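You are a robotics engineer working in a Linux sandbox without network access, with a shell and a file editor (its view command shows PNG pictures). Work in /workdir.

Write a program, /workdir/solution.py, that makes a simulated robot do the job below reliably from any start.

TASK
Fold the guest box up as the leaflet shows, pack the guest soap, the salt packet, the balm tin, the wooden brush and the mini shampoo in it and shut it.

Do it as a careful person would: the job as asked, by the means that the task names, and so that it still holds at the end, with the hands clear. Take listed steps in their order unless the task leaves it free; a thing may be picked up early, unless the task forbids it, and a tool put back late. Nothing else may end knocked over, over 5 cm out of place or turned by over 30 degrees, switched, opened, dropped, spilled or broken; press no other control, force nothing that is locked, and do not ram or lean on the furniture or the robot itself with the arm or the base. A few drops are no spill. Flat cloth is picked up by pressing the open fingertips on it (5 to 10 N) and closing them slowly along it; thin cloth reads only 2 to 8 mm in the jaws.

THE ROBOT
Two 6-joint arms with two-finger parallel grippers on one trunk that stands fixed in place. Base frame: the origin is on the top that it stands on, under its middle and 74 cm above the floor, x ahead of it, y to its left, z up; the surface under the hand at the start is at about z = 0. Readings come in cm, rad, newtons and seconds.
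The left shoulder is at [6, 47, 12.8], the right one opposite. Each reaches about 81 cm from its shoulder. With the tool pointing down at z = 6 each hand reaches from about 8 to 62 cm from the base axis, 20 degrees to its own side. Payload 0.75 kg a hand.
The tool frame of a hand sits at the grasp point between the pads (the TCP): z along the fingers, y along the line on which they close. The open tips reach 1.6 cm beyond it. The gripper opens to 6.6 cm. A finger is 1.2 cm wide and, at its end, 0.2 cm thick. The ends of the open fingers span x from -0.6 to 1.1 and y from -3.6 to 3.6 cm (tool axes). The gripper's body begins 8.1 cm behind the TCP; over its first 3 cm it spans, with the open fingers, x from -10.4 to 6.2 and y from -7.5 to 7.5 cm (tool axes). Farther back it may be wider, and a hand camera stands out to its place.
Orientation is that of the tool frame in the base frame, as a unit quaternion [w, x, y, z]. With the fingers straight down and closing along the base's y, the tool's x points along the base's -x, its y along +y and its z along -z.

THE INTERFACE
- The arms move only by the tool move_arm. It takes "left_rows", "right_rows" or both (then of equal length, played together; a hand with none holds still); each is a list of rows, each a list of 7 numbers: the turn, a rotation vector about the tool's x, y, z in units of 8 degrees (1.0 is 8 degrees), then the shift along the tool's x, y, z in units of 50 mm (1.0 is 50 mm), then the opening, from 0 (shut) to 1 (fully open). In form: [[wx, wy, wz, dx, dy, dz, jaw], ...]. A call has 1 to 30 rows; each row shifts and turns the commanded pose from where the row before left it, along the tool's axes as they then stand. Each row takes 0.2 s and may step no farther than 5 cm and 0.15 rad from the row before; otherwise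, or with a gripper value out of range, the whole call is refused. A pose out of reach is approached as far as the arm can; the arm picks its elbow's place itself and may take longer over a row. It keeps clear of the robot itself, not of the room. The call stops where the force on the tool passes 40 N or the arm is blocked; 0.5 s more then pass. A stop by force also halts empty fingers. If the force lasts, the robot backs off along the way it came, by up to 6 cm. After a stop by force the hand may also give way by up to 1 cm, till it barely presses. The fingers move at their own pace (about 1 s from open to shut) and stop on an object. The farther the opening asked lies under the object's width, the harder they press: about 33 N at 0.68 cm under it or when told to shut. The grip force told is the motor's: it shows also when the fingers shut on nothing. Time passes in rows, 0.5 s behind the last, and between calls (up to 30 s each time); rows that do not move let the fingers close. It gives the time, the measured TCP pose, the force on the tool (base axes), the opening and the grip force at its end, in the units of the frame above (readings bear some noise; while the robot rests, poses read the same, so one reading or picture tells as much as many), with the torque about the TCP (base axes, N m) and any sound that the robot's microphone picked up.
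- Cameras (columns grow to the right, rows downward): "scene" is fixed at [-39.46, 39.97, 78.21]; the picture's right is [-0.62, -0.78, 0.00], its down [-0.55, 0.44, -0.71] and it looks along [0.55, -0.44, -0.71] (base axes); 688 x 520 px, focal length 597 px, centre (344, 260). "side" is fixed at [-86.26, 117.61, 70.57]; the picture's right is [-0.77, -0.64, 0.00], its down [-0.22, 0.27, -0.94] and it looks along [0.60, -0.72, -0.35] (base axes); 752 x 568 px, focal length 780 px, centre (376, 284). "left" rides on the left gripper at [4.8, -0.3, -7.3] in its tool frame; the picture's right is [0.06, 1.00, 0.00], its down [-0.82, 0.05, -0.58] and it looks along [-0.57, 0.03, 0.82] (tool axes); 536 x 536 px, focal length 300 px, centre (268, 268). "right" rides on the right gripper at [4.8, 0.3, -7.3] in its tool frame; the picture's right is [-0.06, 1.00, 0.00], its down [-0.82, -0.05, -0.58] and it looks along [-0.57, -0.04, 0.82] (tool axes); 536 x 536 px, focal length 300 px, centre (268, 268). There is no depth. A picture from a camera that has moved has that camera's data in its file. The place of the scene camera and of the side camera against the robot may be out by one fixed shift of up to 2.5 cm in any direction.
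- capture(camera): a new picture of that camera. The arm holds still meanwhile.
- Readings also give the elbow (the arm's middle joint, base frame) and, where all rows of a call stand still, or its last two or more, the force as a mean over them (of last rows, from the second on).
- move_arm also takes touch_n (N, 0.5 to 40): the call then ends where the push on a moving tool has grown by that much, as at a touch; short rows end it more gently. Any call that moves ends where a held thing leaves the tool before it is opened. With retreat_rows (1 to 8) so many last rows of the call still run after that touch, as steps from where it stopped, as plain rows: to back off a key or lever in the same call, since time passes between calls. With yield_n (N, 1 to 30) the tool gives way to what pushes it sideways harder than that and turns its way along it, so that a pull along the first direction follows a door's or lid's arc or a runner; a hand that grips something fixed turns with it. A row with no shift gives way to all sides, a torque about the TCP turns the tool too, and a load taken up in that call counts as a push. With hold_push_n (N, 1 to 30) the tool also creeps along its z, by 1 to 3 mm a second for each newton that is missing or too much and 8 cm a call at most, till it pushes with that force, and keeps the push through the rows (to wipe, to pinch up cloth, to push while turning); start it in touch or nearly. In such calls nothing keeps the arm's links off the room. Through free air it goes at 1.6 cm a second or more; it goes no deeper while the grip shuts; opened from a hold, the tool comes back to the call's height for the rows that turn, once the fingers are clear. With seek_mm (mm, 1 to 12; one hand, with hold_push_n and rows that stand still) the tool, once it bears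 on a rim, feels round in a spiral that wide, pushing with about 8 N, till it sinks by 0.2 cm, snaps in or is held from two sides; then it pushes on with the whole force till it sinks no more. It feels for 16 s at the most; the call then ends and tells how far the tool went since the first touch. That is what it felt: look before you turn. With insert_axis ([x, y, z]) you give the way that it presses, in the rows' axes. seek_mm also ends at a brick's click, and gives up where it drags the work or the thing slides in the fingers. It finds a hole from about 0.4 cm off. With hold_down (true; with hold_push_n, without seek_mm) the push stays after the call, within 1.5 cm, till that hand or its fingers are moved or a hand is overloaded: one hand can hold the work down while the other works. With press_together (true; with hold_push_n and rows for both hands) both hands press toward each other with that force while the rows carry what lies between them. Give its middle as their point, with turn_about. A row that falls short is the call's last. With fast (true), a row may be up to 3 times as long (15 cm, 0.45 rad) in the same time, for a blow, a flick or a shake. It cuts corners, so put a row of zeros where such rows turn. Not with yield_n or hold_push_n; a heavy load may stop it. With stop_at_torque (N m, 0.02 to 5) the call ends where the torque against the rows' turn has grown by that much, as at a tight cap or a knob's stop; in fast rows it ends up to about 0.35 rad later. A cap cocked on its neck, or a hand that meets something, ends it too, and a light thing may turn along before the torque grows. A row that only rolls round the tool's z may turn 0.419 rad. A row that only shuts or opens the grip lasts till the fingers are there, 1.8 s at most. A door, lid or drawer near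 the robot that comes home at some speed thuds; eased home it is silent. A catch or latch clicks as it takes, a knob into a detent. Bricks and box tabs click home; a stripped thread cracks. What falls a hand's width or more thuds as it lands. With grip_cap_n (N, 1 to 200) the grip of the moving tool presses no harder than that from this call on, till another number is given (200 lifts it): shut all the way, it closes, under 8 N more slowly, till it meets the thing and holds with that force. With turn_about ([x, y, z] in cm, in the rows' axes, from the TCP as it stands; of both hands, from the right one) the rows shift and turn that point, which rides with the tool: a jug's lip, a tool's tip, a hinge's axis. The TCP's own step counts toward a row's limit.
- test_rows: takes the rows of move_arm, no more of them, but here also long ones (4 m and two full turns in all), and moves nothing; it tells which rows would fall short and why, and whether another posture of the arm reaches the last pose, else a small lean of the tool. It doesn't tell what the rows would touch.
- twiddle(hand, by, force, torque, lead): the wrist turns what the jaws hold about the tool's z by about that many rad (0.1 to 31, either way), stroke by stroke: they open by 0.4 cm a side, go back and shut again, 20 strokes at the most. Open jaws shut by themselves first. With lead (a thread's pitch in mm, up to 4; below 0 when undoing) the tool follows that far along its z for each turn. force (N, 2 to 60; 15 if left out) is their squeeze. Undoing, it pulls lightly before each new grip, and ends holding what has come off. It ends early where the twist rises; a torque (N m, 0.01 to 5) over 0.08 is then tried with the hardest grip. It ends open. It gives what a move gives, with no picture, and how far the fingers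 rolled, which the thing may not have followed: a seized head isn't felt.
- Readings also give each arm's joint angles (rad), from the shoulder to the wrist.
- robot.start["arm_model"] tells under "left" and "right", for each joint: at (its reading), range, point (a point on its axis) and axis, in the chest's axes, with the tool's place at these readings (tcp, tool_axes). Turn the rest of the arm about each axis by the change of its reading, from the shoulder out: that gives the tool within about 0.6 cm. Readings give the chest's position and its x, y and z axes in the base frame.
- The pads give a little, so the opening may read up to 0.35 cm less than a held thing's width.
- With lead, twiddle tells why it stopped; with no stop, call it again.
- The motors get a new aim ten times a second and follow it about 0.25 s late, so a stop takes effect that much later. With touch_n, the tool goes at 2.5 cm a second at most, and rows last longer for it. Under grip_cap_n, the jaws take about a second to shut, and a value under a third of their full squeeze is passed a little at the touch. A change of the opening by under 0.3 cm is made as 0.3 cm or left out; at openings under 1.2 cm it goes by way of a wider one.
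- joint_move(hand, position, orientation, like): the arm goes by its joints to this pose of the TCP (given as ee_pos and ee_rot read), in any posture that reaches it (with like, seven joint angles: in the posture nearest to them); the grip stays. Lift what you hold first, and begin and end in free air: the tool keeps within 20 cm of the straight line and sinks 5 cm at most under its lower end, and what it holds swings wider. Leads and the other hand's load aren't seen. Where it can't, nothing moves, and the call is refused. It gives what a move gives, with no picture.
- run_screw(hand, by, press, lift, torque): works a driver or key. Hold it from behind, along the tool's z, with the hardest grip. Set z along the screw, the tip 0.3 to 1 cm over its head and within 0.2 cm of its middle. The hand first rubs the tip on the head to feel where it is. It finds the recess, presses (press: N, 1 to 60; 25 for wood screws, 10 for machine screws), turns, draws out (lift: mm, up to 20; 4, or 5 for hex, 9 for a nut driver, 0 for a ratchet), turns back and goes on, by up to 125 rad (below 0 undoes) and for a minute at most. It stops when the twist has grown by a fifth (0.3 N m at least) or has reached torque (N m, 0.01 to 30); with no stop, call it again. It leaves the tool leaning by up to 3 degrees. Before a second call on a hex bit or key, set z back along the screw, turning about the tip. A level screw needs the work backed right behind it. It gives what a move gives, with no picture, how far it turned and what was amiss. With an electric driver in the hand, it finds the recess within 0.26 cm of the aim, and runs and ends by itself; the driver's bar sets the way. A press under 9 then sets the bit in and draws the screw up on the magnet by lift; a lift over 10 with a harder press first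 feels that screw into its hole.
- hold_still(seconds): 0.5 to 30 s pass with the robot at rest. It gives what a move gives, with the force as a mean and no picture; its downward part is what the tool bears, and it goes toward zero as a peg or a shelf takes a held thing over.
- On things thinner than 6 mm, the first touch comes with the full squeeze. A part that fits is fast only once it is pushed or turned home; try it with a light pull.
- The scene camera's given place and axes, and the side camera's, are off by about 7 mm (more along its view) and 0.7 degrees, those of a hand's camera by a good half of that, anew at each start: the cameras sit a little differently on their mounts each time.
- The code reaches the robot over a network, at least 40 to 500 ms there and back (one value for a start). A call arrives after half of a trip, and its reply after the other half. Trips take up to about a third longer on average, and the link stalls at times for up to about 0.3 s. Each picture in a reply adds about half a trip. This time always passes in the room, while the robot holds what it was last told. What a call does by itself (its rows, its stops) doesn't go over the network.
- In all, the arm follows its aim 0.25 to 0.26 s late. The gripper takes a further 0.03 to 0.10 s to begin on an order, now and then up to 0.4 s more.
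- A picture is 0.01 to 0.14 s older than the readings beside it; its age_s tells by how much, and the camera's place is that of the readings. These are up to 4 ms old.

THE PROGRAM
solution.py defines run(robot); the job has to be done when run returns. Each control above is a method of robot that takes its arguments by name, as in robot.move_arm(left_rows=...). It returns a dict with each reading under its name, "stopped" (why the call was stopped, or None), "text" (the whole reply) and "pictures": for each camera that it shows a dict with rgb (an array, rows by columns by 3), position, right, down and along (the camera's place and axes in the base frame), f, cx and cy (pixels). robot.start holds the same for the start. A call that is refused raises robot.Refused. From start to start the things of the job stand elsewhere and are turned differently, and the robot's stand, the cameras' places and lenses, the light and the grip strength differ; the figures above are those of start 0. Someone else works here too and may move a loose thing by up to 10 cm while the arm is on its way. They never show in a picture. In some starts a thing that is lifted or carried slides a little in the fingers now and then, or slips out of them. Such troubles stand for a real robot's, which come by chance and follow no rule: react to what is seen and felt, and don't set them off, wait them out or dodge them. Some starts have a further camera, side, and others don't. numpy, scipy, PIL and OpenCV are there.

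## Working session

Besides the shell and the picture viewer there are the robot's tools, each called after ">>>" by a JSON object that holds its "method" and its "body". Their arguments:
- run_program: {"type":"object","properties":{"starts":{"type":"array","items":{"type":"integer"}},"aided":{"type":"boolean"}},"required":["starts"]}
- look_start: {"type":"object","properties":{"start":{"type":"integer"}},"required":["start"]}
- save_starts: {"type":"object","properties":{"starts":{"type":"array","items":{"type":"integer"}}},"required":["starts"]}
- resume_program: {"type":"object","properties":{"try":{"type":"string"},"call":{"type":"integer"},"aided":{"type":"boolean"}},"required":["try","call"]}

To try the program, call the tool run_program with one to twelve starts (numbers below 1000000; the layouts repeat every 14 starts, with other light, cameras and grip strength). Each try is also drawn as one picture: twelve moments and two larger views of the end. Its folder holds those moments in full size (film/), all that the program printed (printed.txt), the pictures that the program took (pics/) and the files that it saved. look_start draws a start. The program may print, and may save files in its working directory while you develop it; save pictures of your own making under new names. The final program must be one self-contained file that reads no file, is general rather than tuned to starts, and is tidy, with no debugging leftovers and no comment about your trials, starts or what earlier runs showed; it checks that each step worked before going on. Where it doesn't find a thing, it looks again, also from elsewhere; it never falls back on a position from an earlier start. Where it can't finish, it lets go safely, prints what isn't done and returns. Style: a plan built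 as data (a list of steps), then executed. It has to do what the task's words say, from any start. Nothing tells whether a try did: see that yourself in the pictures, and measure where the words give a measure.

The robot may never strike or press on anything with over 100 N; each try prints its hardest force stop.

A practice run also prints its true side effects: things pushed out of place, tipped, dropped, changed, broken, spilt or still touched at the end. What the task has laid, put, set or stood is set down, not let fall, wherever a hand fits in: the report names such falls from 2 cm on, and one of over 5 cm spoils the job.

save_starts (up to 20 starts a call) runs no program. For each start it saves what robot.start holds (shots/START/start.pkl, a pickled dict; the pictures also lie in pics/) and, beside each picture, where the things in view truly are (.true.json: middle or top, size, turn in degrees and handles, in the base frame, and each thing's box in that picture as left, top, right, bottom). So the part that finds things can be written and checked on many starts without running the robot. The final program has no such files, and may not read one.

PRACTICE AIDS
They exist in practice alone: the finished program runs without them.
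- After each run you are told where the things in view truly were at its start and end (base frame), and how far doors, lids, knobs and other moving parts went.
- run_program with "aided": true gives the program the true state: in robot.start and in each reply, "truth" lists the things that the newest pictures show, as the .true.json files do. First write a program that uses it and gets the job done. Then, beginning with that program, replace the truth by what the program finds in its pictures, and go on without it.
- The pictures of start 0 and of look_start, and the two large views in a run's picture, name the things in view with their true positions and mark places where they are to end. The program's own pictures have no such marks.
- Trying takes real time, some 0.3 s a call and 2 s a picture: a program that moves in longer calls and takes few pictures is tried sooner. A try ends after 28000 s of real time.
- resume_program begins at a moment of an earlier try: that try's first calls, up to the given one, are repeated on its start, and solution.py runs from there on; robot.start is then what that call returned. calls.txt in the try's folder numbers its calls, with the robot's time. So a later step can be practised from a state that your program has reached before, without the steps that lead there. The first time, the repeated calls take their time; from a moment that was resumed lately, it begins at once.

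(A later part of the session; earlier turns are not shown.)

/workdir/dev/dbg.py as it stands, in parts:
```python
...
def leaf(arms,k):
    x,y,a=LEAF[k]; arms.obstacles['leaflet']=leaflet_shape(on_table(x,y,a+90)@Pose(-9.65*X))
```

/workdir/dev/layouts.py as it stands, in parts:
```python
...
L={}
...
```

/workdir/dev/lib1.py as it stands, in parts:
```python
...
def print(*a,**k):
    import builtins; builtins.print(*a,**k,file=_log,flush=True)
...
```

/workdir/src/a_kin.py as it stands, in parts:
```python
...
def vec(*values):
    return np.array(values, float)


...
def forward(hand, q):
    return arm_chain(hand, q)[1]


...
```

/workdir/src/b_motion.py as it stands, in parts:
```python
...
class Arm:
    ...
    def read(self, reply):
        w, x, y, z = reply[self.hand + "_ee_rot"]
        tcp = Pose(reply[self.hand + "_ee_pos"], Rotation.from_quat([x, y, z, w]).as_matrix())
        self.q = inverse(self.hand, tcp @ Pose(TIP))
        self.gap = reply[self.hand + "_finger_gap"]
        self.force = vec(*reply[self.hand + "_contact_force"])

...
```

```bash
cd /workdir && cat dev/dbg.py dev/mk.sh dev/lg dev/over.py dev/closing_ok.py dev/env.py dev/mont.py; ls runs | tail -5
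```

```text
import pickle, builtins, os, traceback, time
from PIL import Image
np.set_printoptions(precision=2,suppress=True,linewidth=220)
_log=open('log.txt','w')
def log(*a): builtins.print(*a,file=_log,flush=True)
LOC={'back wall':(0,9.15),'front wall':(0,-9.15),'right side':(9.64,0),'left side':(-9.64,0)}
class Spy:
    """Wraps the robot: counts calls, keeps the truth, saves pictures."""
    def __init__(s,robot):
        s.r=robot; s.start=robot.start; s.Refused=robot.Refused; s.n=0; s.T={}; s.note(robot.start); s.rec=[]
    def note(s,r):
        s.seen=[t['name'] for t in r.get('truth') or []]
        for t in r.get('truth') or []: s.T[t['name']]=t
    def pose(s):
        t=s.T['guest box']; a=[(0,0)]; b=[t['centre'][:2]]
        for n in s.seen:
            if n[10:] in LOC: a.append(LOC[n[10:]]); b.append(s.T[n]['pivot'][:2])
        if len(a)<3: return vec(*b[0],t['yaw'])
        if 'guest box' not in s.seen: a,b=a[1:],b[1:]
        a=np.array(a)@[1,1j]; b=np.array(b)@[1,1j]; th=np.angle(((b-b.mean())*np.conj(a-a.mean())).sum()); c=b.mean()-a.mean()*np.exp(1j*th)
        return vec(c.real,c.imag,np.degrees(th))
    def state(s):
        if not s.T: return ''
        t=s.T['guest box']
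        return (f"| {t['centre'][0]} {t['centre'][1]} {t['yaw']:.0f} "+(f"tilt {t['tilt']} " if t['tilt'] else '') if 'guest box' in s.seen else '')+' '.join(''.join(w[0] for w in n.split()[2:]).upper()+f"={s.T[n]['now']:.0f}" for n in sorted(s.seen) if 'now' in s.T[n] and abs(s.T[n]["now"])>0.7)
    def __getattr__(s,name):
        def call(**kw):
            r=getattr(s.r,name)(**kw); s.n+=1; s.note(r)
            if name=='capture':
                c=kw['camera']; Image.fromarray(r['pictures'][c]['rgb']).save(f'c{s.n:03d}_{c}.png'); log(f'#{s.n} cap',c,s.state())
            else:
                extra=[l for l in r['text'].split('\n') if not l.startswith(('time','left_','right_','chest','left joints','right joints','stops so far'))]
                if extra: log('   !!',[e[:170] for e in extra])
            return r
        return call
_move=Arms.move
def _logged(s,ways,*a,**k):
    ok=_move(s,ways,*a,**k)
    F=getattr(s,'dbgframe',Pose()).inverse()
    for i,h in enumerate(ways if not getattr(s,'quiet',0) or not ok else []):
        A=s[h]
        f=lambda v,n:' '.join(f'{x:.{n}f}' for x in v)
        log(f"#{s.robot.n} {s.reply['time']:.0f}s {h[0]} at",f(F@A.pose.p,getattr(s,'dig',1)),'err',f(F.R@(A.pose.p-A.goal.p),1),'F',f(F.R@A.force,0),*(['M',f(F.R@vec(*s.reply[h+'_moment']),2)] if getattr(s,'dbgM',0) else []),'gap',A.gap,round(s.reply[h+'_grasp_force']),s.robot.state() if i==0 else '')
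    for h in ways: A=s[h]; s.robot.rec.append((h,A.q,A.wanted,A.sent,A.force,vec(*s.reply[h+'_moment'])))
    if not ok and getattr(s,'strict',True) and 'touch_n' not in k: raise Failure('stopped')
    return ok
Arms.move=_logged
PARK=vec(0.9,-0.55,1.55,0,1.9,0)
def park(arms,*hands):
    arms.move({h:arms.route(h, arms[h].model.pose(PARK*[1 if h=='right' else -1,1,1,1,1,1])) for h in hands})
def cap(arms,*names):
    for n in names: v=View(n,arms.robot.capture(camera=n)['pictures'][n],arms.arm.get(n))
    return v
VIEWS={'right':[((14,-22,24),(0,0),100),((18,-14,23),(0,4),-20),((12,-5,25),(0,12),-150),((20,-25,24),(2,-2),-90),((16,0,24),(2,14),150)],
       'left':[((14,16,25),(0,22),-100),((20,8,24),(0,18),20),((13,0,25),(0,10),150),((17,-8,23),(0,2),80),((15,-6,24),(0,6),-140)]}
def calibrate(arms):
    place=arms.robot.pose(); S=[]
    park(arms,*HANDS)
    for h in ('right','left'):
        for cam,tg,roll in VIEWS[h]:
            cam=vec(*cam); top=turn(Z,roll)@unit((SHOULDER[h]-cam)*[1,1,0])
            pose=looking(h,cam,on_table(*place)@vec(*tg,0),top)
            if not arms[h].reaches(pose): log('skip',h,cam,arms[h].model.joints(pose)); continue
            arms.move({h:arms.route(h, pose)+[WAIT]})
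            v=cap(arms,h); m=match_blank(v,on_table(*place).inverse()@v.camera)
            if m: S.append((v,0,m)); log(len(m[1]))
        park(arms,h)
    t=time.time(); places,models,rms=fit_calibration(S,[place],{h:arms[h].model for h in HANDS})
    log('cal',time.time()-t,rms,places,place)
    G=on_table(*place)@on_table(*places[0]).inverse()
    for h in HANDS:
        b=G@models[h].base; v=models[h].values.copy(); v[9:12]=to_rotvec(b.R); v[6:9]=b@SHOULDER[h]-SHOULDER[h]
        arms[h].model=Calibration(h,v); log(h,v.round(4).tolist())
def run(robot):
    arms=Arms(Spy(robot))
    try: experiment(arms,arms.robot)
    except Failure as e: log('FAIL',e)
    except Exception: log(traceback.format_exc())
    pickle.dump(arms.robot.rec,open('rec.pkl','wb'))
CAL={0:([0.0163,0.0072,-0.0109,-0.0265,0.0502,0.0252,0.864,0.3892,-0.0905,-0.0028,-0.0034,-0.0107,-0.2892,-0.1414,0.6692,0.0012,0.0042,0.0009],[-0.0192,-0.0052,0.0067,0.0898,-0.0068,0.0429,-0.2493,-0.2735,-0.0438,0.0035,0.0002,-0.015,-0.2419,0.1323,-0.1284,-0.0044,-0.0047,0.0008]),
 7:([-0.0258,0.0102,-0.0157,0.0982,0.0388,0.0124,0.1788,-0.5487,-0.2161,0.0031,-0.0016,-0.0034,0.5872,0.2759,-0.8003,0.0011,0.0023,-0.0013],[0.0101,-0.002,0.0116,-0.0347,0.0234,-0.0309,0.6287,0.1089,0.0235,0.0006,-0.0025,0.0007,-0.9168,-0.1632,0.4547,-0.007,-0.0015,0.0])}
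def usecal(arms,k):
    for h,v in zip(HANDS,CAL[k]): arms[h].model=Calibration(h,np.array(v))
def jmove(arms,h,pose):
    A=arms[h]; q=A.model.joints(pose); t=forward(h,q)@Pose(-TIP); x,y,z,w=Rotation.from_matrix(t.R).as_quat()
    arms.reply=arms.robot.joint_move(hand=h,position=[float(v) for v in t.p],orientation=[float(v) for v in (w,x,y,z)])
    for a in arms.arm.values(): a.read(arms.reply)
    A.sent=A.wanted=q; A.lead=np.zeros(6)
    log(f"#{arms.robot.n} t={arms.reply['time']} jmove",h,np.degrees(A.q-q).round(2))
def by_finger(p,R,side,gap=FULL_GAP):
    """pose with the finger lying toward `side` at p"""
    return Pose(p-R[:,1]*np.sign(R[:,1]@side)*gap/2,R)


def begin(arms,k=0,held=None):
    """after a resume: calibration, anchors; a holding hand is lifted and set down again"""
    usecal(arms,k); leaf(arms,k)
    for h in HANDS:
        A=arms[h]
        if A.pose.p[2]<1:
            A.wanted=A.sent=A.model.joints(A.pose.shifted(Z*3)); arms.anchor(h)
            if held: hold(arms,h,A.goal.p*[1,1,0],A.goal.R,held)
        else: arms.anchor(h)
    cap(arms,'scene')
def box(arms):
    arms.dbgframe=B=on_table(*arms.robot.pose()); return B
LEAF={0:(38.9,-0.6,-77),7:(46.2,-1.3,-82)}
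def leaf(arms,k):
    x,y,a=LEAF[k]; arms.obstacles['leaflet']=leaflet_shape(on_table(x,y,a+90)@Pose(-9.65*X))
#!/bin/bash
cd /workdir; cat src/*.py dev/dbg.py - > solution.py; python3 -m py_compile solution.py
#!/bin/bash
cd /workdir; d=$(ls -d runs/*/ | tail -${1:-1}); for x in $d; do echo $x; cut -c1-260 $x/log.txt | sed -E "s/ ((L|R)(B|F)?(E|S)|FW|IW|WT)=(8[6-9]|9[0-3])\b//g"; done
def overfold(arms, frame, width, side, now, upto, hand='right', dwell=6):
    radius = width - 1.4
    def pinch(angle):
        return frame @ Pose(on_panel(radius, angle), leaning(min(15, 90 - angle), side))
    def tip(angle, gap=0.8):
        return frame @ by_outer(on_panel(radius, angle, CARD / 2), -50, side, gap), gap
    arms.move({hand: [3.0] + arms.route(hand, pinch(now).shifted(7 * Z)) + [pinch(now), 0.0, WAIT, WAIT]})
    arms.move({hand: [pinch(angle) for angle in np.linspace(now, min(upto,142), 16)] + ([(*tip(152), Load(-9 * Z)), tip(upto), WAIT] if upto>142 else [])})
    arms.rest(dwell)
    end=0.6*upto+8
    arms.move({hand: ([(*tip(148), UNLOAD)] if upto>142 else []) + [pinch(angle) for angle in np.linspace(min(upto,135), end, 9)] + [3.5, WAIT, WAIT, pinch(end-8).shifted(7 * Z)]})
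STEADY=Pose((3.0,-8.82,3.2),axes(-Z*cos(40)-X*sin(40),X))
def raise_lid(arms,spy):
    B=box(arms)
    g=B@STEADY
    h='right'; F=crease(B,-1,9.15,90); side=1
    def at(th,gap=6.5,d=2.2):
        tilt=np.clip(125-th,0,50)
        back=min(th*0.8 if th<50 else th-10,90)
        tip=on_panel(5.33,back)+on_panel(17.44,th,0.15)-on_panel(d,max(th,90-tilt))
        return F@by_outer(tip,tilt,side,gap)
    def over(th,s,d,gap=6.5):
        slope=th+np.degrees(np.arcsin((d+0.2)/gap))
        return F@by_inner(5.33*Z+on_panel(17.29+s,th,-d),180-slope,side,gap)
    arms.move({h:[6.5]+arms.route(h,F@by_outer(vec(27.5,0,9),20,side,6.5))})
    arms.move({'left':[4.0]+arms.route('left',g.shifted(7*Z))+[g,0.0,WAIT,WAIT]})
    arms.move({h:[F@by_outer(vec(27.5,0,2),40,side,6.5),F@by_outer(vec(24.5,0,-1),50,side,6.5),at(0)]})
    arms.move({h:[at(th) for th in range(5,121,5)]})
    arms.rest(4)
    arms.move({'left':[3.0,WAIT,WAIT,g@Pose(-12*Z)]})
    arms.quiet=0
    arms.move({h:[at(th) for th in range(125,146,5)]+[over(156,2.6,2.3)]})
    along=-Z*cos(30)-X*sin(30)
    stop=B@Pose((0.5,10.4,4.0),axes(along,X))
    arms.move({'left':[0.0]+[B@Pose(p,axes(along,Y)) for p in ((21,-4,12),(17,4,10),(10,6,9.5),(3,9,9))]+[stop.shifted(B.R@vec(0,0.8,3)),stop.shifted(B.R@vec(0,0.8,0)),stop,WAIT]})
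    back=B.R@Y
    for s,N in ((0.8,0),(0.1,3),(-0.5,5)):
        arms.move({h:[over(156,s+0.3,2.3),(over(156,s,2.3),Load(N*back)),WAIT],'left':[Load(-N*back)]})
    for th in (162,167,171):
        arms.move({h:[over(th-2,-0.5,2.3),over(th,-0.5,2.3),WAIT]})
    arms.move({h:[(over(171,0.6,2.2),UNLOAD),over(172,0.8,1.5),WAIT],'left':[UNLOAD]})
    arms.move({'left':[stop.shifted(B.R@vec(0,3,0))]})
    arms.move({h:[over(174,0.7,0.8),over(177,0.7,0.0),WAIT]})
    arms.move({h:[over(180,0.7,-0.2),over(181,0.7,-0.4),WAIT]})
    arms.rest(5)
    arms.move({h:[arms[h].goal.shifted(12*Z)]})
    cap(arms,'scene')
    arms.rest(30)
    cap(arms,'scene')
import glob,pickle,sys,json
for _f in sorted(glob.glob('/workdir/src/*.py')): exec(open(_f).read())
np.set_printoptions(precision=2,suppress=True,linewidth=220)
import sys,glob
from PIL import Image, ImageDraw
def mont(files,out,cols=3,scale=1.0):
    ims=[Image.open(f).convert('RGB') for f in files]
    ims=[im.resize((int(im.width*scale),int(im.height*scale)),Image.LANCZOS) for im in ims]
    w=max(i.width for i in ims);h=max(i.height for i in ims)
    cols=min(cols,len(ims))
    W=Image.new('RGB',(w*cols,h*((len(ims)+cols-1)//cols)))
    d=ImageDraw.Draw(W)
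    for j,im in enumerate(ims):
        W.paste(im,(w*(j%cols),h*(j//cols)))
        d.rectangle([w*(j%cols),h*(j//cols),w*(j%cols)+130,h*(j//cols)+12],fill='black')
        d.text((w*(j%cols)+2,h*(j//cols)),files[j].split('/')[-1],fill='yellow')
    W.save(out)
if __name__=='__main__':
    mont(sys.argv[4:],sys.argv[1],int(sys.argv[2]),float(sys.argv[3]))
078_start0
079_start0
080_start0
081_start0
082_start0
```

```bash
cd /workdir && for r in 051 052 053 057 058 067 072 080 082; do echo "=== $r"; sed -n '/^LEAF=/,$p' runs/${r}_start0/solution.py | tail -n +4 | grep -v '^$' | head -60 | awk '/^def (overfold|raise_lid)/{skip=1} /^def experiment/{skip=0} !skip'; done
```

```text
=== 051
=== 052
=== 053
=== 057
=== 058
=== 067
def closing(arms,spy):
    B=box(arms)
    g=B@Pose((3.5,-8.82,2.8),axes(-Z*cos(40)-X*sin(40),X))
    arms.move({'left':[4.0]+arms.route('left',g.shifted(7*Z))+[g,0.0,WAIT,WAIT]})
    h='right'; F=crease(B,-3,9.15,90); side=1
    def at(th,tilt=None,gap=6.5,d=2.2):
        tilt=min(50,125-th) if tilt is None else tilt
        back=min(th*0.8 if th<50 else th-10,90)
        tip=on_panel(5.33,back)+on_panel(17.44,th,0.15)-on_panel(d,max(th,90-tilt))
        return F@by_outer(tip,tilt,side,gap),gap
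    arms.move({h:[6.5]+arms.route(h,F@by_outer(vec(24,0,9),10,side,6.5))+[F@by_outer(vec(24,0,-1),30,side,6.5),at(0)]})
    for a,b in ((0,40),(40,90),(90,130)):
        arms.move({h:[at(th) for th in range(a+5,b+1,5)]})
    cap(arms,'scene')
    arms.move({'left':[3.0,WAIT,WAIT,g@Pose(-12*Z)]})
    arms.move({h:[at(th) for th in range(135,161,5)]+[at(164,-44,5)]})
    arms.move({h:[at(165,-44,4.2),at(166,-44,3.8)]})
    arms.move({h:[at(166,-44,3.3),WAIT]})
    cap(arms,'scene')
    arms.move({h:[at(168,-42,3.3),at(170,-38,3.3)]})
    arms.move({h:[at(172,-20,3.3),at(174,0,3.3),at(176,5,3.3)]})
    arms.move({h:[at(178,5,3.3),at(180,5,3.3),at(181,5,3.3)]})
    arms.rest(5)
    arms.move({h:[arms[h].goal.shifted(Z)]})
    arms.move({h:[arms[h].goal.shifted(10*Z)]})
    cap(arms,'scene')
def experiment(arms,spy):
    begin(arms,0); cap(arms,'side'); arms.quiet=1
    for h,n,w,g,tilt in (('right','guest soap',5,(-4.5,-3.1,180),0),('right','balm tin',5,(-6,3.2,180),0),
        ('left','wooden brush',3,(1.1,6.2,0),12),('left','salt packet',4.2,(4.5,-3.5,0),15),('left','mini shampoo',3.4,(4.2,1.6,0),15)):
        t=spy.T[n]
        if n=='wooden brush': park(arms,'right')
        carry(arms,h,on_table(*t['centre'][:2],t['yaw']),box(arms)@on_table(*g),w,tilt)
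    park(arms,'left')
    cap(arms,'scene')
    fold_free(arms,crease(box(arms),-9.2,27,180),4.48,1)
    cap(arms,'scene')
    fold_free(arms,crease(box(arms),-4,31.77,90),4.43,1)
    cap(arms,'scene')
    tow(arms,BY_FRONT,spy.pose(),vec(11,-23,90))
    cap(arms,'scene')
    fold_free(arms,crease(box(arms),9.2,27,0),4.48,-1)
    cap(arms,'scene'); arms.quiet=0
    closing(arms,spy)
=== 072
def experiment(arms,spy):
    begin(arms,0)
    overfold(arms,crease(box(arms),-9.2,21,180),4.48,1,60,157)
    cap(arms,'scene'); arms.quiet=1
    tow(arms,BY_FRONT,spy.pose(),vec(12.5,-23,90))
    cap(arms,'scene')
    fold_free(arms,crease(box(arms),9.2,27,0),4.48,-1,upto=110,dwell=2)
    cap(arms,'scene'); arms.quiet=0
    overfold(arms,crease(box(arms),9.2,21,0),4.48,-1,60,157)
    cap(arms,'scene')
=== 080
def experiment(arms,spy):
    begin(arms,0); arms.quiet=1; tow(arms,BY_FRONT,spy.pose(),vec(14.5,-19,90)); cap(arms,'scene'); raise_lid(arms,spy)
=== 082
def experiment(arms,spy):
    begin(arms,0); B=box(arms)
    h='right'; F=crease(B,-1,9.15,90); side=1
    def over(th,s,d,gap=6.5):
        slope=th+np.degrees(np.arcsin((d+0.2)/gap))
        return F@by_inner(5.33*Z+on_panel(17.29+s,th,-d),180-slope,side,gap)
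    arms.move({h:[over(174,0.7,0.8),over(177,0.7,0.0),WAIT]})
    arms.move({h:[over(180,0.7,-0.2),over(181,0.7,-0.4),WAIT]})
    arms.move({h:[over(182,0.7,-0.6),WAIT]})
    arms.rest(8)
    arms.move({h:[arms[h].goal.shifted(12*Z)]})
    cap(arms,'scene')
    for i in range(3):
        arms.rest(20)
        cap(arms,'scene')
```

View /workdir/start0/pics/000_scene.png

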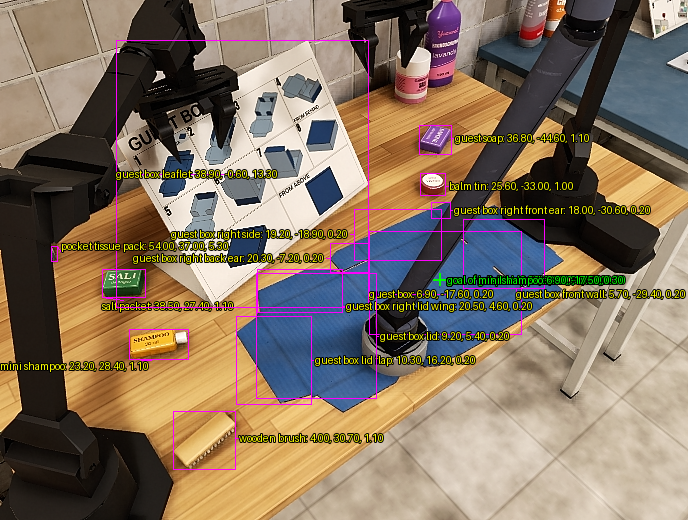

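```bash
cd /workdir && for r in 045 046 047 048 049 050 051 052 053 057 058; do echo "=== $r"; ls -d runs/${r}_*; f=$(ls runs/${r}_*/solution.py | head -1); sed -n '/^def experiment/,$p' $f | head -50; done
```

```text
=== 045
runs/045_start0
def experiment(arms,spy):
    begin(arms,0)
    h='right'
    for mode in ('hold','cycle','further','hold2'):
        arms.dbgframe=F=crease(box(arms),9.64,0,0)
        p=lambda a,r=3.4: F@Pose(on_panel(r,a),leaning(90-a,-1))
        arms.quiet=1
        arms.move({h:[3.0]+arms[h].swing(p(72,9))+[p(72),0.0,WAIT,WAIT,WAIT]})
        arms.quiet=0
        arms.move({h:[p(a) for a in range(75,141,5)]})
        if mode[:4]=='hold':
            for k in range(1 if mode=='hold' else 3):
                arms.note(spy.hold_still(seconds=30)); arms.move({h:[WAIT]})
        if mode=='cycle':
            for k in range(3):
                arms.move({h:[p(a) for a in list(range(135,69,-5))+list(range(75,141,5))]})
        if mode=='further':
            arms.move({h:[p(143),p(146)]})
        arms.move({h:[p(a) for a in range(135,89,-5)]+[4.0,WAIT,WAIT,p(80),p(80,9),WAIT]})
        cap(arms,'scene')
    arms.note(spy.hold_still(seconds=30)); cap(arms,'scene')
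=== 046
runs/046_start0
def experiment(arms,spy):
    begin(arms,0)
    h='right'; arms.quiet=1
    for dwell in (1,2,4,8):
        arms.dbgframe=F=crease(box(arms),-9.64,0,180)
        p=lambda a,r=3.4: F@Pose(on_panel(r,a),leaning(90-a,1))
        arms.move({h:[3.0]+arms[h].swing(p(75,9))+[p(75),0.0,WAIT,WAIT,WAIT]})
        arms.move({h:[p(a) for a in range(80,141,5)]})
        arms.rest(dwell)
        arms.move({h:[p(a) for a in range(135,89,-5)]+[4.0,WAIT,WAIT,p(80),p(80,9),WAIT]})
        cap(arms,'scene')
    tow(arms,spy.pose(),vec(4,-20.5,6))
    cap(arms,'scene')
    hold(arms,'left',box(arms)@vec(4,34,0),axes(-Z,Y-X),20)
    for sx,sy,dwell in ((1,1,8),(-1,1,4),(-1,-1,8),(1,-1,4)):
        roll_ear(arms,box(arms),sx,sy,138 if sy<0 else 156,dwell)
        cap(arms,'scene')
    unhold(arms,'left')
    tow(arms,spy.pose(),vec(14.5,-16,13))
    cap(arms,'scene')
=== 047
runs/047_start0
def experiment(arms,spy):
    begin(arms,0)
    tow(arms,spy.pose(),vec(14.5,-16,13))
    cap(arms,'scene')
    for k in range(3):
        arms.dbgframe=F=crease(box(arms),0,-14.46,-90)
        ok=prise(arms,F,5.79,-1)
        cap(arms,'scene')
        if spy.T['guest box inner wall']['now']+spy.T['guest box wall top']['now']>15: break
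    lean = axes(-Z * cos(38) - Y * sin(38), Y)
    arms.move({'left':[Pose((15,12,11),axes(-Z,Y)),Pose((15,-8,11),lean)]})
    hold(arms, "left", box(arms) @ vec(-0.5, 4, 0), lean, 24)
    raise_front(arms,box(arms),-1)
    cap(arms,'scene')
    roll_over(arms,box(arms),-1)
    cap(arms,'scene','right')
=== 048
runs/048_start0
def experiment(arms,spy):
    begin(arms,0,24)
    roll_over(arms,box(arms),-1)
    cap(arms,'scene','right')
=== 049
runs/049_start0
def experiment(arms,spy):
    begin(arms,0,24)
    roll_over(arms,box(arms),-1)
    cap(arms,'scene','right')
=== 050
runs/050_start0
def experiment(arms,spy):
    begin(arms,0)
    h='right'
    for N in (8,16,25):
        arms.dbgframe=F=crease(box(arms),9.64,0,0)
        p=lambda a,r=3.9: F@Pose(on_panel(r,a),leaning(max(90-a,-53),-1))
        arms.quiet=1
        arms.move({h:[3.0]+arms[h].swing(p(78,9))+[p(78),0.0,WAIT,WAIT,WAIT]})
        arms.quiet=0
        arms.move({h:[p(a) for a in range(80,146,5)]+[Load(-N/2*Z),Load(-N*Z)]})
        arms.rest(8); arms.move({h:[WAIT]})
        arms.move({h:[UNLOAD]+[p(a) for a in range(140,89,-5)]+[4.0,WAIT,WAIT,p(90,9),WAIT]})
        cap(arms,'scene')
=== 051
runs/051_start0
def experiment(arms,spy):
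    begin(arms,0)
    h='right'
    for s,side,upto in ((1,-1,150),(-1,1,155)):
        arms.dbgframe=F=crease(box(arms),9.64*s,0,0 if s>0 else 180)
        p=lambda a,r=3.9: F@Pose(on_panel(r,a),leaning(max(90-a,-56),side))
        arms.quiet=1
        arms.move({h:[3.0]+arms[h].swing(p(78,9))+[p(78),0.0,WAIT,WAIT,WAIT]})
        arms.quiet=0
        arms.move({h:[p(a) for a in range(80,146,5)]+[Load(-10*Z),Load(-18*Z),p(upto)]})
        for k in range(3): arms.rest(5); arms.move({h:[WAIT]})
        arms.move({h:[UNLOAD]+[p(a) for a in range(140,89,-5)]+[4.0,WAIT,WAIT,p(90,9),WAIT]})
        cap(arms,'scene')
=== 052
runs/052_start0
def experiment(arms,spy):
    begin(arms,0); arms.quiet=1
    tow(arms,spy.pose(),vec(4,-20.5,6))
    cap(arms,'scene')
    hold(arms,'left',box(arms)@vec(4,34,0),axes(-Z,Y-X),20)
    for sx,sy in ((1,1),(-1,1),(-1,-1),(1,-1)):
        roll_ear(arms,box(arms),sx,sy,150 if sy<0 else 156,5)
        cap(arms,'scene')
    unhold(arms,'left')
    tow(arms,spy.pose(),vec(14.5,-17,13))
    cap(arms,'scene'); arms.quiet=0
    for k in range(3):
        arms.dbgframe=F=crease(box(arms),0,-14.46,-90)
        ok=prise(arms,F,5.79,-1)
        cap(arms,'scene')
        if spy.T['guest box inner wall']['now']+spy.T['guest box wall top']['now']>12: break
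    lean = axes(-Z * cos(38) - Y * sin(38), Y)
    arms.move({'left':[Pose((15,12,11),axes(-Z,Y)),Pose((15,-8,11),lean)]})
    hold(arms, "left", box(arms) @ vec(-0.5, 4, 0), lean, 24)
    raise_front(arms,box(arms),-1)
    cap(arms,'scene')
    roll_over(arms,box(arms),-1)
    cap(arms,'scene','right')
=== 053
runs/053_start0
def experiment(arms,spy):
    begin(arms,0)
    lean = axes(-Z * cos(38) - Y * sin(38), Y)
    arms.move({'left':[Pose((15,12,11),axes(-Z,Y)),Pose((15,-8,11),lean)]})
    hold(arms, "left", box(arms) @ vec(-0.5, 4, 0), lean, 24)
    raise_front(arms,box(arms),-1)
    cap(arms,'scene')
    roll_over(arms,box(arms),-1)
    cap(arms,'scene','right')
=== 057
runs/057_start0
def experiment(arms,spy):
    begin(arms,0)
    arms.move({'left':[arms['left'].goal.shifted(Z*8),Pose((15,12,14),axes(-Z,Y))]})
    B=box(arms); h='right'
    R=B.R@axes(-Z,Y)
    top=Pose(B@vec(0,-8.7,5.75),R)
    log(arms[h].model.joints(top))
    arms.move({h:[3.0]+arms[h].swing(top.shifted(Z*3))+[top.shifted(Z*0.6),top.shifted(-0.3*Z),WAIT,WAIT]})
    for N in (10,20,28,34):
        arms.move({h:[top.shifted(-0.1*Z),Load(-N*Z),WAIT,WAIT]})
    arms.rest(4)
    arms.move({h:[UNLOAD,top.shifted(Z*8)]})
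    arms.rest(10)
    cap(arms,'scene','right')
=== 058
runs/058_start0
def experiment(arms,spy):
    begin(arms,0); cap(arms,'side')
    tow(arms,BY_FRONT,spy.pose(),vec(13,-17,30),vec(13,-17,75),vec(12.5,-15,90))
    cap(arms,'scene')
    for h,n,w,g,tilt in (('right','guest soap',5,(-4.6,4.2,180),0),('right','balm tin',5,(-4.8,-3.2,180),0),
        ('left','mini shampoo',3.4,(3.9,5.8,0),15),('left','wooden brush',3,(3.9,1,0),15),('left','salt packet',4.2,(4.2,-4.2,0),15)):
        t=spy.T[n]; log(n,t['centre'],t['yaw'])
        if n=='mini shampoo': park(arms,'right')
        carry(arms,h,on_table(*t['centre'][:2],t['yaw']),box(arms)@on_table(*g),w,tilt)
    park(arms,'left')
    cap(arms,'scene')
```

```bash
cd /workdir && python3 -c "
from PIL import Image
im=Image.open('shots/0/pics/'+sorted(__import__('os').listdir('shots/0/pics'))[0].split('_')[0]+'_scene.png'); print(im.size)
im.crop((100,30,390,320)).resize((1160,1160),Image.LANCZOS).save('tmp/leaf.png')
"; ls shots/0/pics; python3 - <<'E'
import json
d=json.load(open('/workdir/shots/0/pics/000_scene.true.json'))
for t in (d if isinstance(d,list) else d['things']): print(t)
E
```

```text
(688, 520)
000_left.json
000_left.png
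000_left.true.json
000_right.json
000_right.png
000_right.true.json
000_scene.json
000_scene.png
000_scene.true.json
000_side.json
000_side.png
000_side.true.json
{'name': 'guest box', 'centre': [6.9, -17.6, 0.2], 'size': [19.3, 18.3, 0.3], 'yaw': -6.0, 'tilt': 0, 'foot_top_z': [0.0, 0.3], 'box': [369, 231, 521, 334]}
{'name': 'guest soap', 'centre': [36.8, -44.6, 1.1], 'size': [7.5, 5.0, 2.2], 'yaw': 117.0, 'tilt': 0, 'foot_top_z': [0.0, 2.2], 'box': [419, 125, 451, 154]}
{'name': 'guest box inside', 'top': [6.9, -17.5, 0.3], 'size': [16.6, 14.6], 'yaw': -6.0}
{'name': 'salt packet', 'centre': [38.5, 27.4, 1.1], 'size': [6.0, 4.2, 2.2], 'yaw': -124.0, 'tilt': 0, 'foot_top_z': [0.0, 2.2], 'box': [102, 269, 145, 297]}
{'name': 'balm tin', 'centre': [25.6, -33.0, 1.0], 'size': [5.0, 5.0, 2.0], 'yaw': 54.0, 'tilt': 0, 'foot_top_z': [0.0, 2.0], 'box': [420, 173, 445, 195]}
{'name': 'wooden brush', 'centre': [4.0, 30.7, 1.1], 'size': [8.2, 3.0, 2.2], 'yaw': 99.0, 'tilt': 0, 'foot_top_z': [0.0, 2.2], 'box': [173, 411, 235, 469]}
{'name': 'mini shampoo', 'centre': [23.2, 28.4, 1.1], 'size': [8.6, 3.4, 2.1], 'yaw': -113.0, 'tilt': 0, 'foot_top_z': [0.0, 2.1], 'box': [129, 329, 188, 359]}
{'name': 'guest box leaflet', 'centre': [38.9, -0.6, 13.3], 'size': [42.0, 19.3, 26.5], 'yaw': -77.0, 'tilt': 0, 'foot_top_z': [0.0, 26.5], 'box': [116, 40, 368, 307]}
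{'name': 'guest box right lid wing', 'centre': [20.5, 4.6, 0.2], 'handles': [[22.2, 5.7, 0.2]], 'moves': 'turns', 'axis': [-0.1, -0.99, 0.0], 'pivot': [18.4, 4.5, 0.2], 'now': 0.0, 'shut_open': [90.0, 0.0], 'box': [257, 269, 342, 312]}
{'name': 'guest box right side', 'centre': [19.2, -18.9, 0.2], 'moves': 'turns', 'axis': [-0.1, -0.99, 0.0], 'pivot': [16.5, -18.6, 0.2], 'now': 0.0, 'shut_open': [90.0, 0.0], 'box': [354, 209, 441, 260]}
{'name': 'guest box right front ear', 'centre': [18.0, -30.6, 0.2], 'handles': [[17.3, -32.8, 0.2]], 'moves': 'turns', 'axis': [-0.99, 0.1, 0.0], 'pivot': [18.3, -27.6, 0.2], 'now': -0.0, 'shut_open': [90.0, 0.0], 'box': [431, 202, 450, 218]}
{'name': 'guest box right back ear', 'centre': [20.3, -7.2, 0.2], 'handles': [[20.1, -4.9, 0.2]], 'moves': 'turns', 'axis': [0.99, -0.1, 0.0], 'pivot': [20.1, -10.1, 0.2], 'now': 0.0, 'shut_open': [90.0, 0.0], 'box': [330, 243, 369, 272]}
{'name': 'guest box lid flap', 'centre': [10.3, 16.2, 0.2], 'handles': [[10.5, 17.7, 0.2]], 'moves': 'turns', 'axis': [0.99, -0.1, 0.0], 'pivot': [10.1, 14.0, 0.2], 'now': 0.0, 'shut_open': [90.0, 0.0], 'box': [236, 316, 311, 404]}
{'name': 'guest box lid', 'centre': [9.2, 5.4, 0.2], 'moves': 'turns', 'axis': [0.99, -0.1, 0.0], 'pivot': [8.4, -3.2, 0.2], 'now': 0.0, 'shut_open': [90.0, 0.0], 'box': [256, 273, 376, 398]}
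{'name': 'pocket tissue pack', 'centre': [54.0, 37.0, 5.3], 'size': [5.5, 2.6, 10.5], 'yaw': -98.0, 'tilt': 0, 'foot_top_z': [0.0, 10.5], 'box': [51, 246, 57, 261]}
{'name': 'guest box front wall', 'centre': [5.7, -29.4, 0.2], 'moves': 'turns', 'axis': [-0.99, 0.1, 0.0], 'pivot': [6.0, -26.7, 0.2], 'now': -0.0, 'shut_open': [90.0, 0.0], 'box': [463, 219, 544, 288]}
```

View /workdir/tmp/leaf.png

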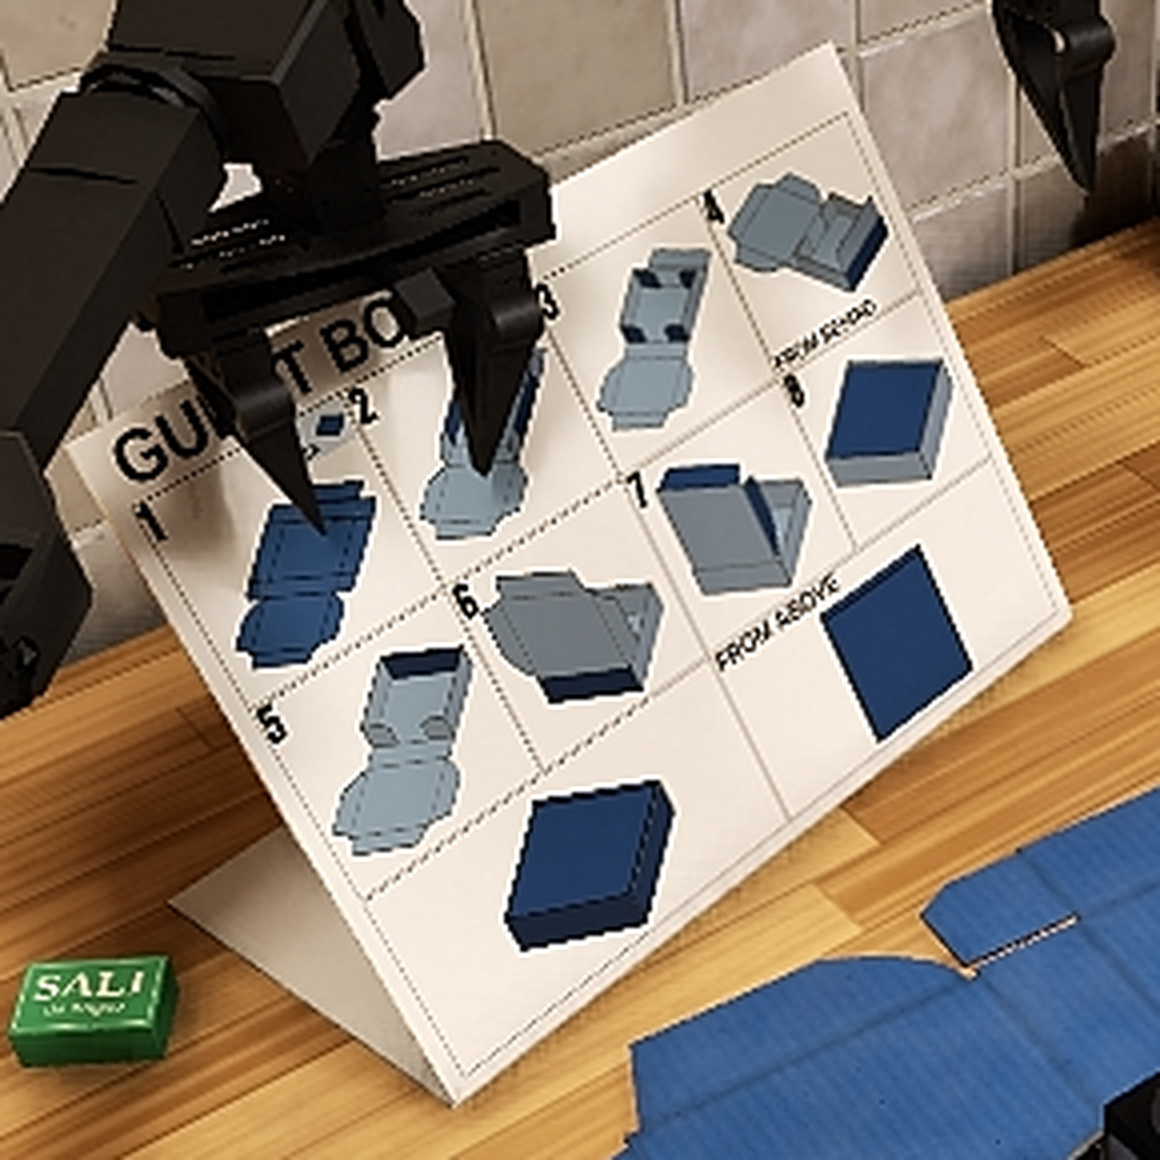

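```bash
cd /workdir && ls runs/052_start0/*.png runs/057_start0/*.png runs/072_start0/*.png runs/082_start0/*.png; ls runs/057_start0/ runs/057_start0/pics | head -30; python3 dev/mont.py tmp/m.png 3 0.9 runs/057_start0/c*_right.png runs/057_start0/c*_scene.png $(ls runs/072_start0/c*_scene.png | tail -1) $(ls runs/082_start0/c*_scene.png | tail -1) $(ls runs/052_start0/c*_scene.png | sed -n 4p)
```

```text
runs/052_start0/c003_scene.png
runs/052_start0/c006_scene.png
runs/052_start0/c015_scene.png
runs/052_start0/c022_scene.png
runs/052_start0/c029_scene.png
runs/052_start0/c035_scene.png
runs/052_start0/c039_scene.png
runs/052_start0/c046_scene.png
runs/052_start0/c053_scene.png
runs/052_start0/c064_scene.png
runs/052_start0/film.png
runs/057_start0/c003_scene.png
runs/057_start0/c013_scene.png
runs/057_start0/c014_right.png
runs/057_start0/film.png
runs/072_start0/c003_scene.png
runs/072_start0/c007_scene.png
runs/072_start0/c010_scene.png
runs/072_start0/c013_scene.png
runs/072_start0/c019_scene.png
runs/072_start0/c023_scene.png
runs/072_start0/c026_scene.png
runs/072_start0/film.png
runs/082_start0/c003_scene.png
runs/082_start0/c009_scene.png
runs/082_start0/c011_scene.png
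runs/082_start0/c013_scene.png
runs/082_start0/c015_scene.png
runs/082_start0/film.png
runs/057_start0/:
c003_scene.png
c013_scene.png
c014_right.png
calls.txt
film
film.png
log.txt
pics
printed.txt
rec.pkl
solution.py

runs/057_start0/pics:
213_right.json
213_right.png
216_scene.json
216_scene.png
227_scene.json
227_scene.png
228_right.json
228_right.png
```

View /workdir/tmp/m.png

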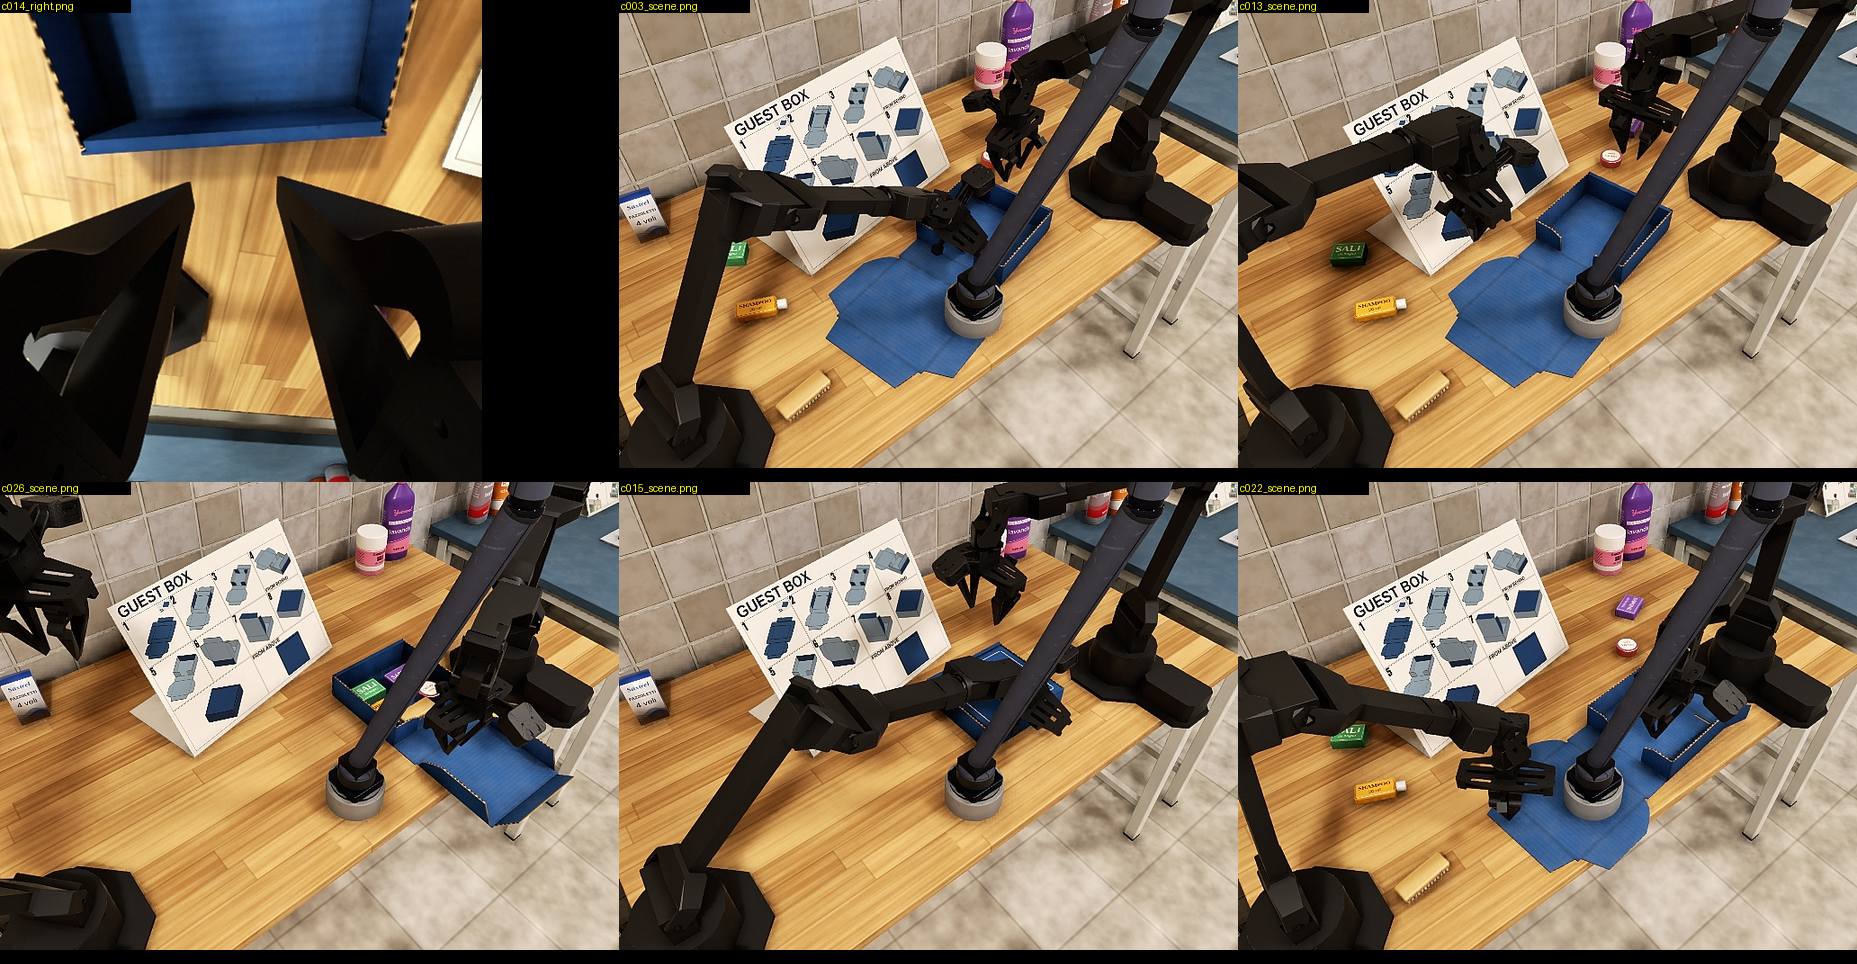

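```bash
cd /workdir && head -5 runs/057_start0/calls.txt; tail -14 runs/057_start0/calls.txt | cut -c1-150; cat runs/057_start0/pics/228_right.json; python3 - <<'E'
exec(open('/workdir/dev/env.py').read())
print(forward('right',vec(0.9,-0.55,1.55,0,1.9,0)).p)
import io,contextlib
with contextlib.redirect_stdout(io.StringIO()): exec(open('/workdir/dev/layouts.py').read())
for s in range(14):
    d=L[s]; st=pickle.load(open(f'/workdir/shots/{s}/start.pkl','rb'))
    print(s,' '.join(f"{n.split()[-1][:4]}({d[n]['centre'][0]:.0f},{d[n]['centre'][1]:.0f},{d[n]['yaw']:.0f})" for n in ('guest box','guest box leaflet','guest soap','balm tin','salt packet','wooden brush','mini shampoo') if n in d), np.round(st['left_ee_pos']),np.round(st['right_ee_pos']))
E
```

```text
1 2.9 s move_arm
2 8.0 s move_arm
3 8.2 s capture
4 13.7 s move_arm
5 13.8 s capture
168 493.6 s joint_move
169 494.5 s joint_move
170 494.6 s capture
171 498.3 s move_arm
172 503.5 s move_arm
173 504.9 s move_arm
174 506.5 s move_arm
175 507.9 s move_arm
176 509.4 s move_arm
177 514.0 s hold_still
178 515.5 s move_arm
179 526.1 s hold_still
180 526.3 s capture
181 526.8 s capture
{"position": [14.88, -18.16, 22.92], "right": [0.955, 0.2878, 0.071], "down": [0.1849, -0.7658, 0.6158], "along": [0.2316, -0.5751, -0.7846], "f": 300.0, "cx": 268.0, "cy": 268.0, "age_s": 0.023}[ 18.1  -31.75  36.66]
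0 box(7,-18,-6) leaf(39,-1,-77) soap(37,-45,117) tin(26,-33,54) pack(38,27,-124) brus(4,31,99) sham(23,28,-113) [34. 10. 24.] [ 29. -21.  30.]
1 box(19,-31,170) soap(33,-53,125) tin(47,-43,15) pack(15,25,39) brus(24,2,-104) sham(21,12,-44) [40. 47. 29.] [ 33. -40.  29.]
2 box(10,-22,37) leaf(40,0,-94) soap(36,-51,17) tin(22,-50,171) pack(29,38,-19) brus(8,33,-156) sham(7,18,-63) [29. -0. 20.] [ 28. -37.  29.]
3 box(13,-17,10) leaf(43,-10,-96) soap(30,-39,-18) tin(28,-48,-97) pack(21,26,-44) brus(10,29,-165) sham(21,36,-94) [29.  0. 20.] [ 36. -38.  29.]
4 box(8,-22,10) leaf(40,-12,-87) soap(28,-49,11) tin(42,-51,-32) pack(53,21,-86) brus(13,22,126) sham(33,18,170) [40. 47. 20.] [ 31. -43.  32.]
5 box(7,-20,14) leaf(48,-21,-88) soap(28,-55,61) tin(20,-45,18) pack(15,20,-40) brus(37,6,43) sham(31,27,-160) [40. 47. 24.] [ 32. -45.  24.]
6 box(8,-17,-6) leaf(46,-4,-89) soap(41,-52,-1) tin(24,-42,105) pack(30,16,-49) brus(28,35,58) sham(17,32,-127) [29.  0. 20.] [ 42. -34.  24.]
7 box(7,-20,5) leaf(46,-1,-82) soap(43,-39,79) tin(29,-36,167) pack(24,31,14) brus(2,25,-95) sham(16,30,83) [29.  0. 20.] [ 41. -33.  24.]
8 box(12,-20,18) leaf(49,-8,-86) soap(26,-52,41) tin(38,-43,179) pack(42,24,-76) brus(34,19,145) sham(8,25,-71) [40. 47. 26.] [ 37. -36.  27.]
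9 box(9,-20,7) leaf(44,-12,-84) soap(46,-42,110) tin(28,-47,154) pack(35,17,-168) brus(4,31,7) sham(25,15,78) [40. 47. 25.] [ 35. -47.  25.]
10 box(6,-18,-6) leaf(39,-15,-81) soap(31,-55,-41) tin(31,-42,-118) pack(26,19,-172) brus(12,26,29) sham(33,28,141) [40. 47. 25.] [ 29. -37.  25.]
11 box(6,-19,-25) leaf(48,-3,-92) soap(42,-35,-104) tin(27,-45,50) pack(15,26,-5) brus(2,30,-98) sham(39,27,140) [29. -2. 21.] [ 31. -28.  33.]
12 box(4,-18,7) leaf(43,-9,-90) soap(17,-59,53) tin(32,-42,-71) pack(52,23,-16) brus(8,22,-8) sham(20,27,-1) [40. 47. 20.] [ 30. -32.  30.]
13 box(12,-16,-5) leaf(41,-14,-88) soap(26,-47,149) tin(36,-54,41) pack(39,25,-53) brus(6,23,28) sham(20,27,29) [29.  2. 20.] [ 32. -28.  29.]
```

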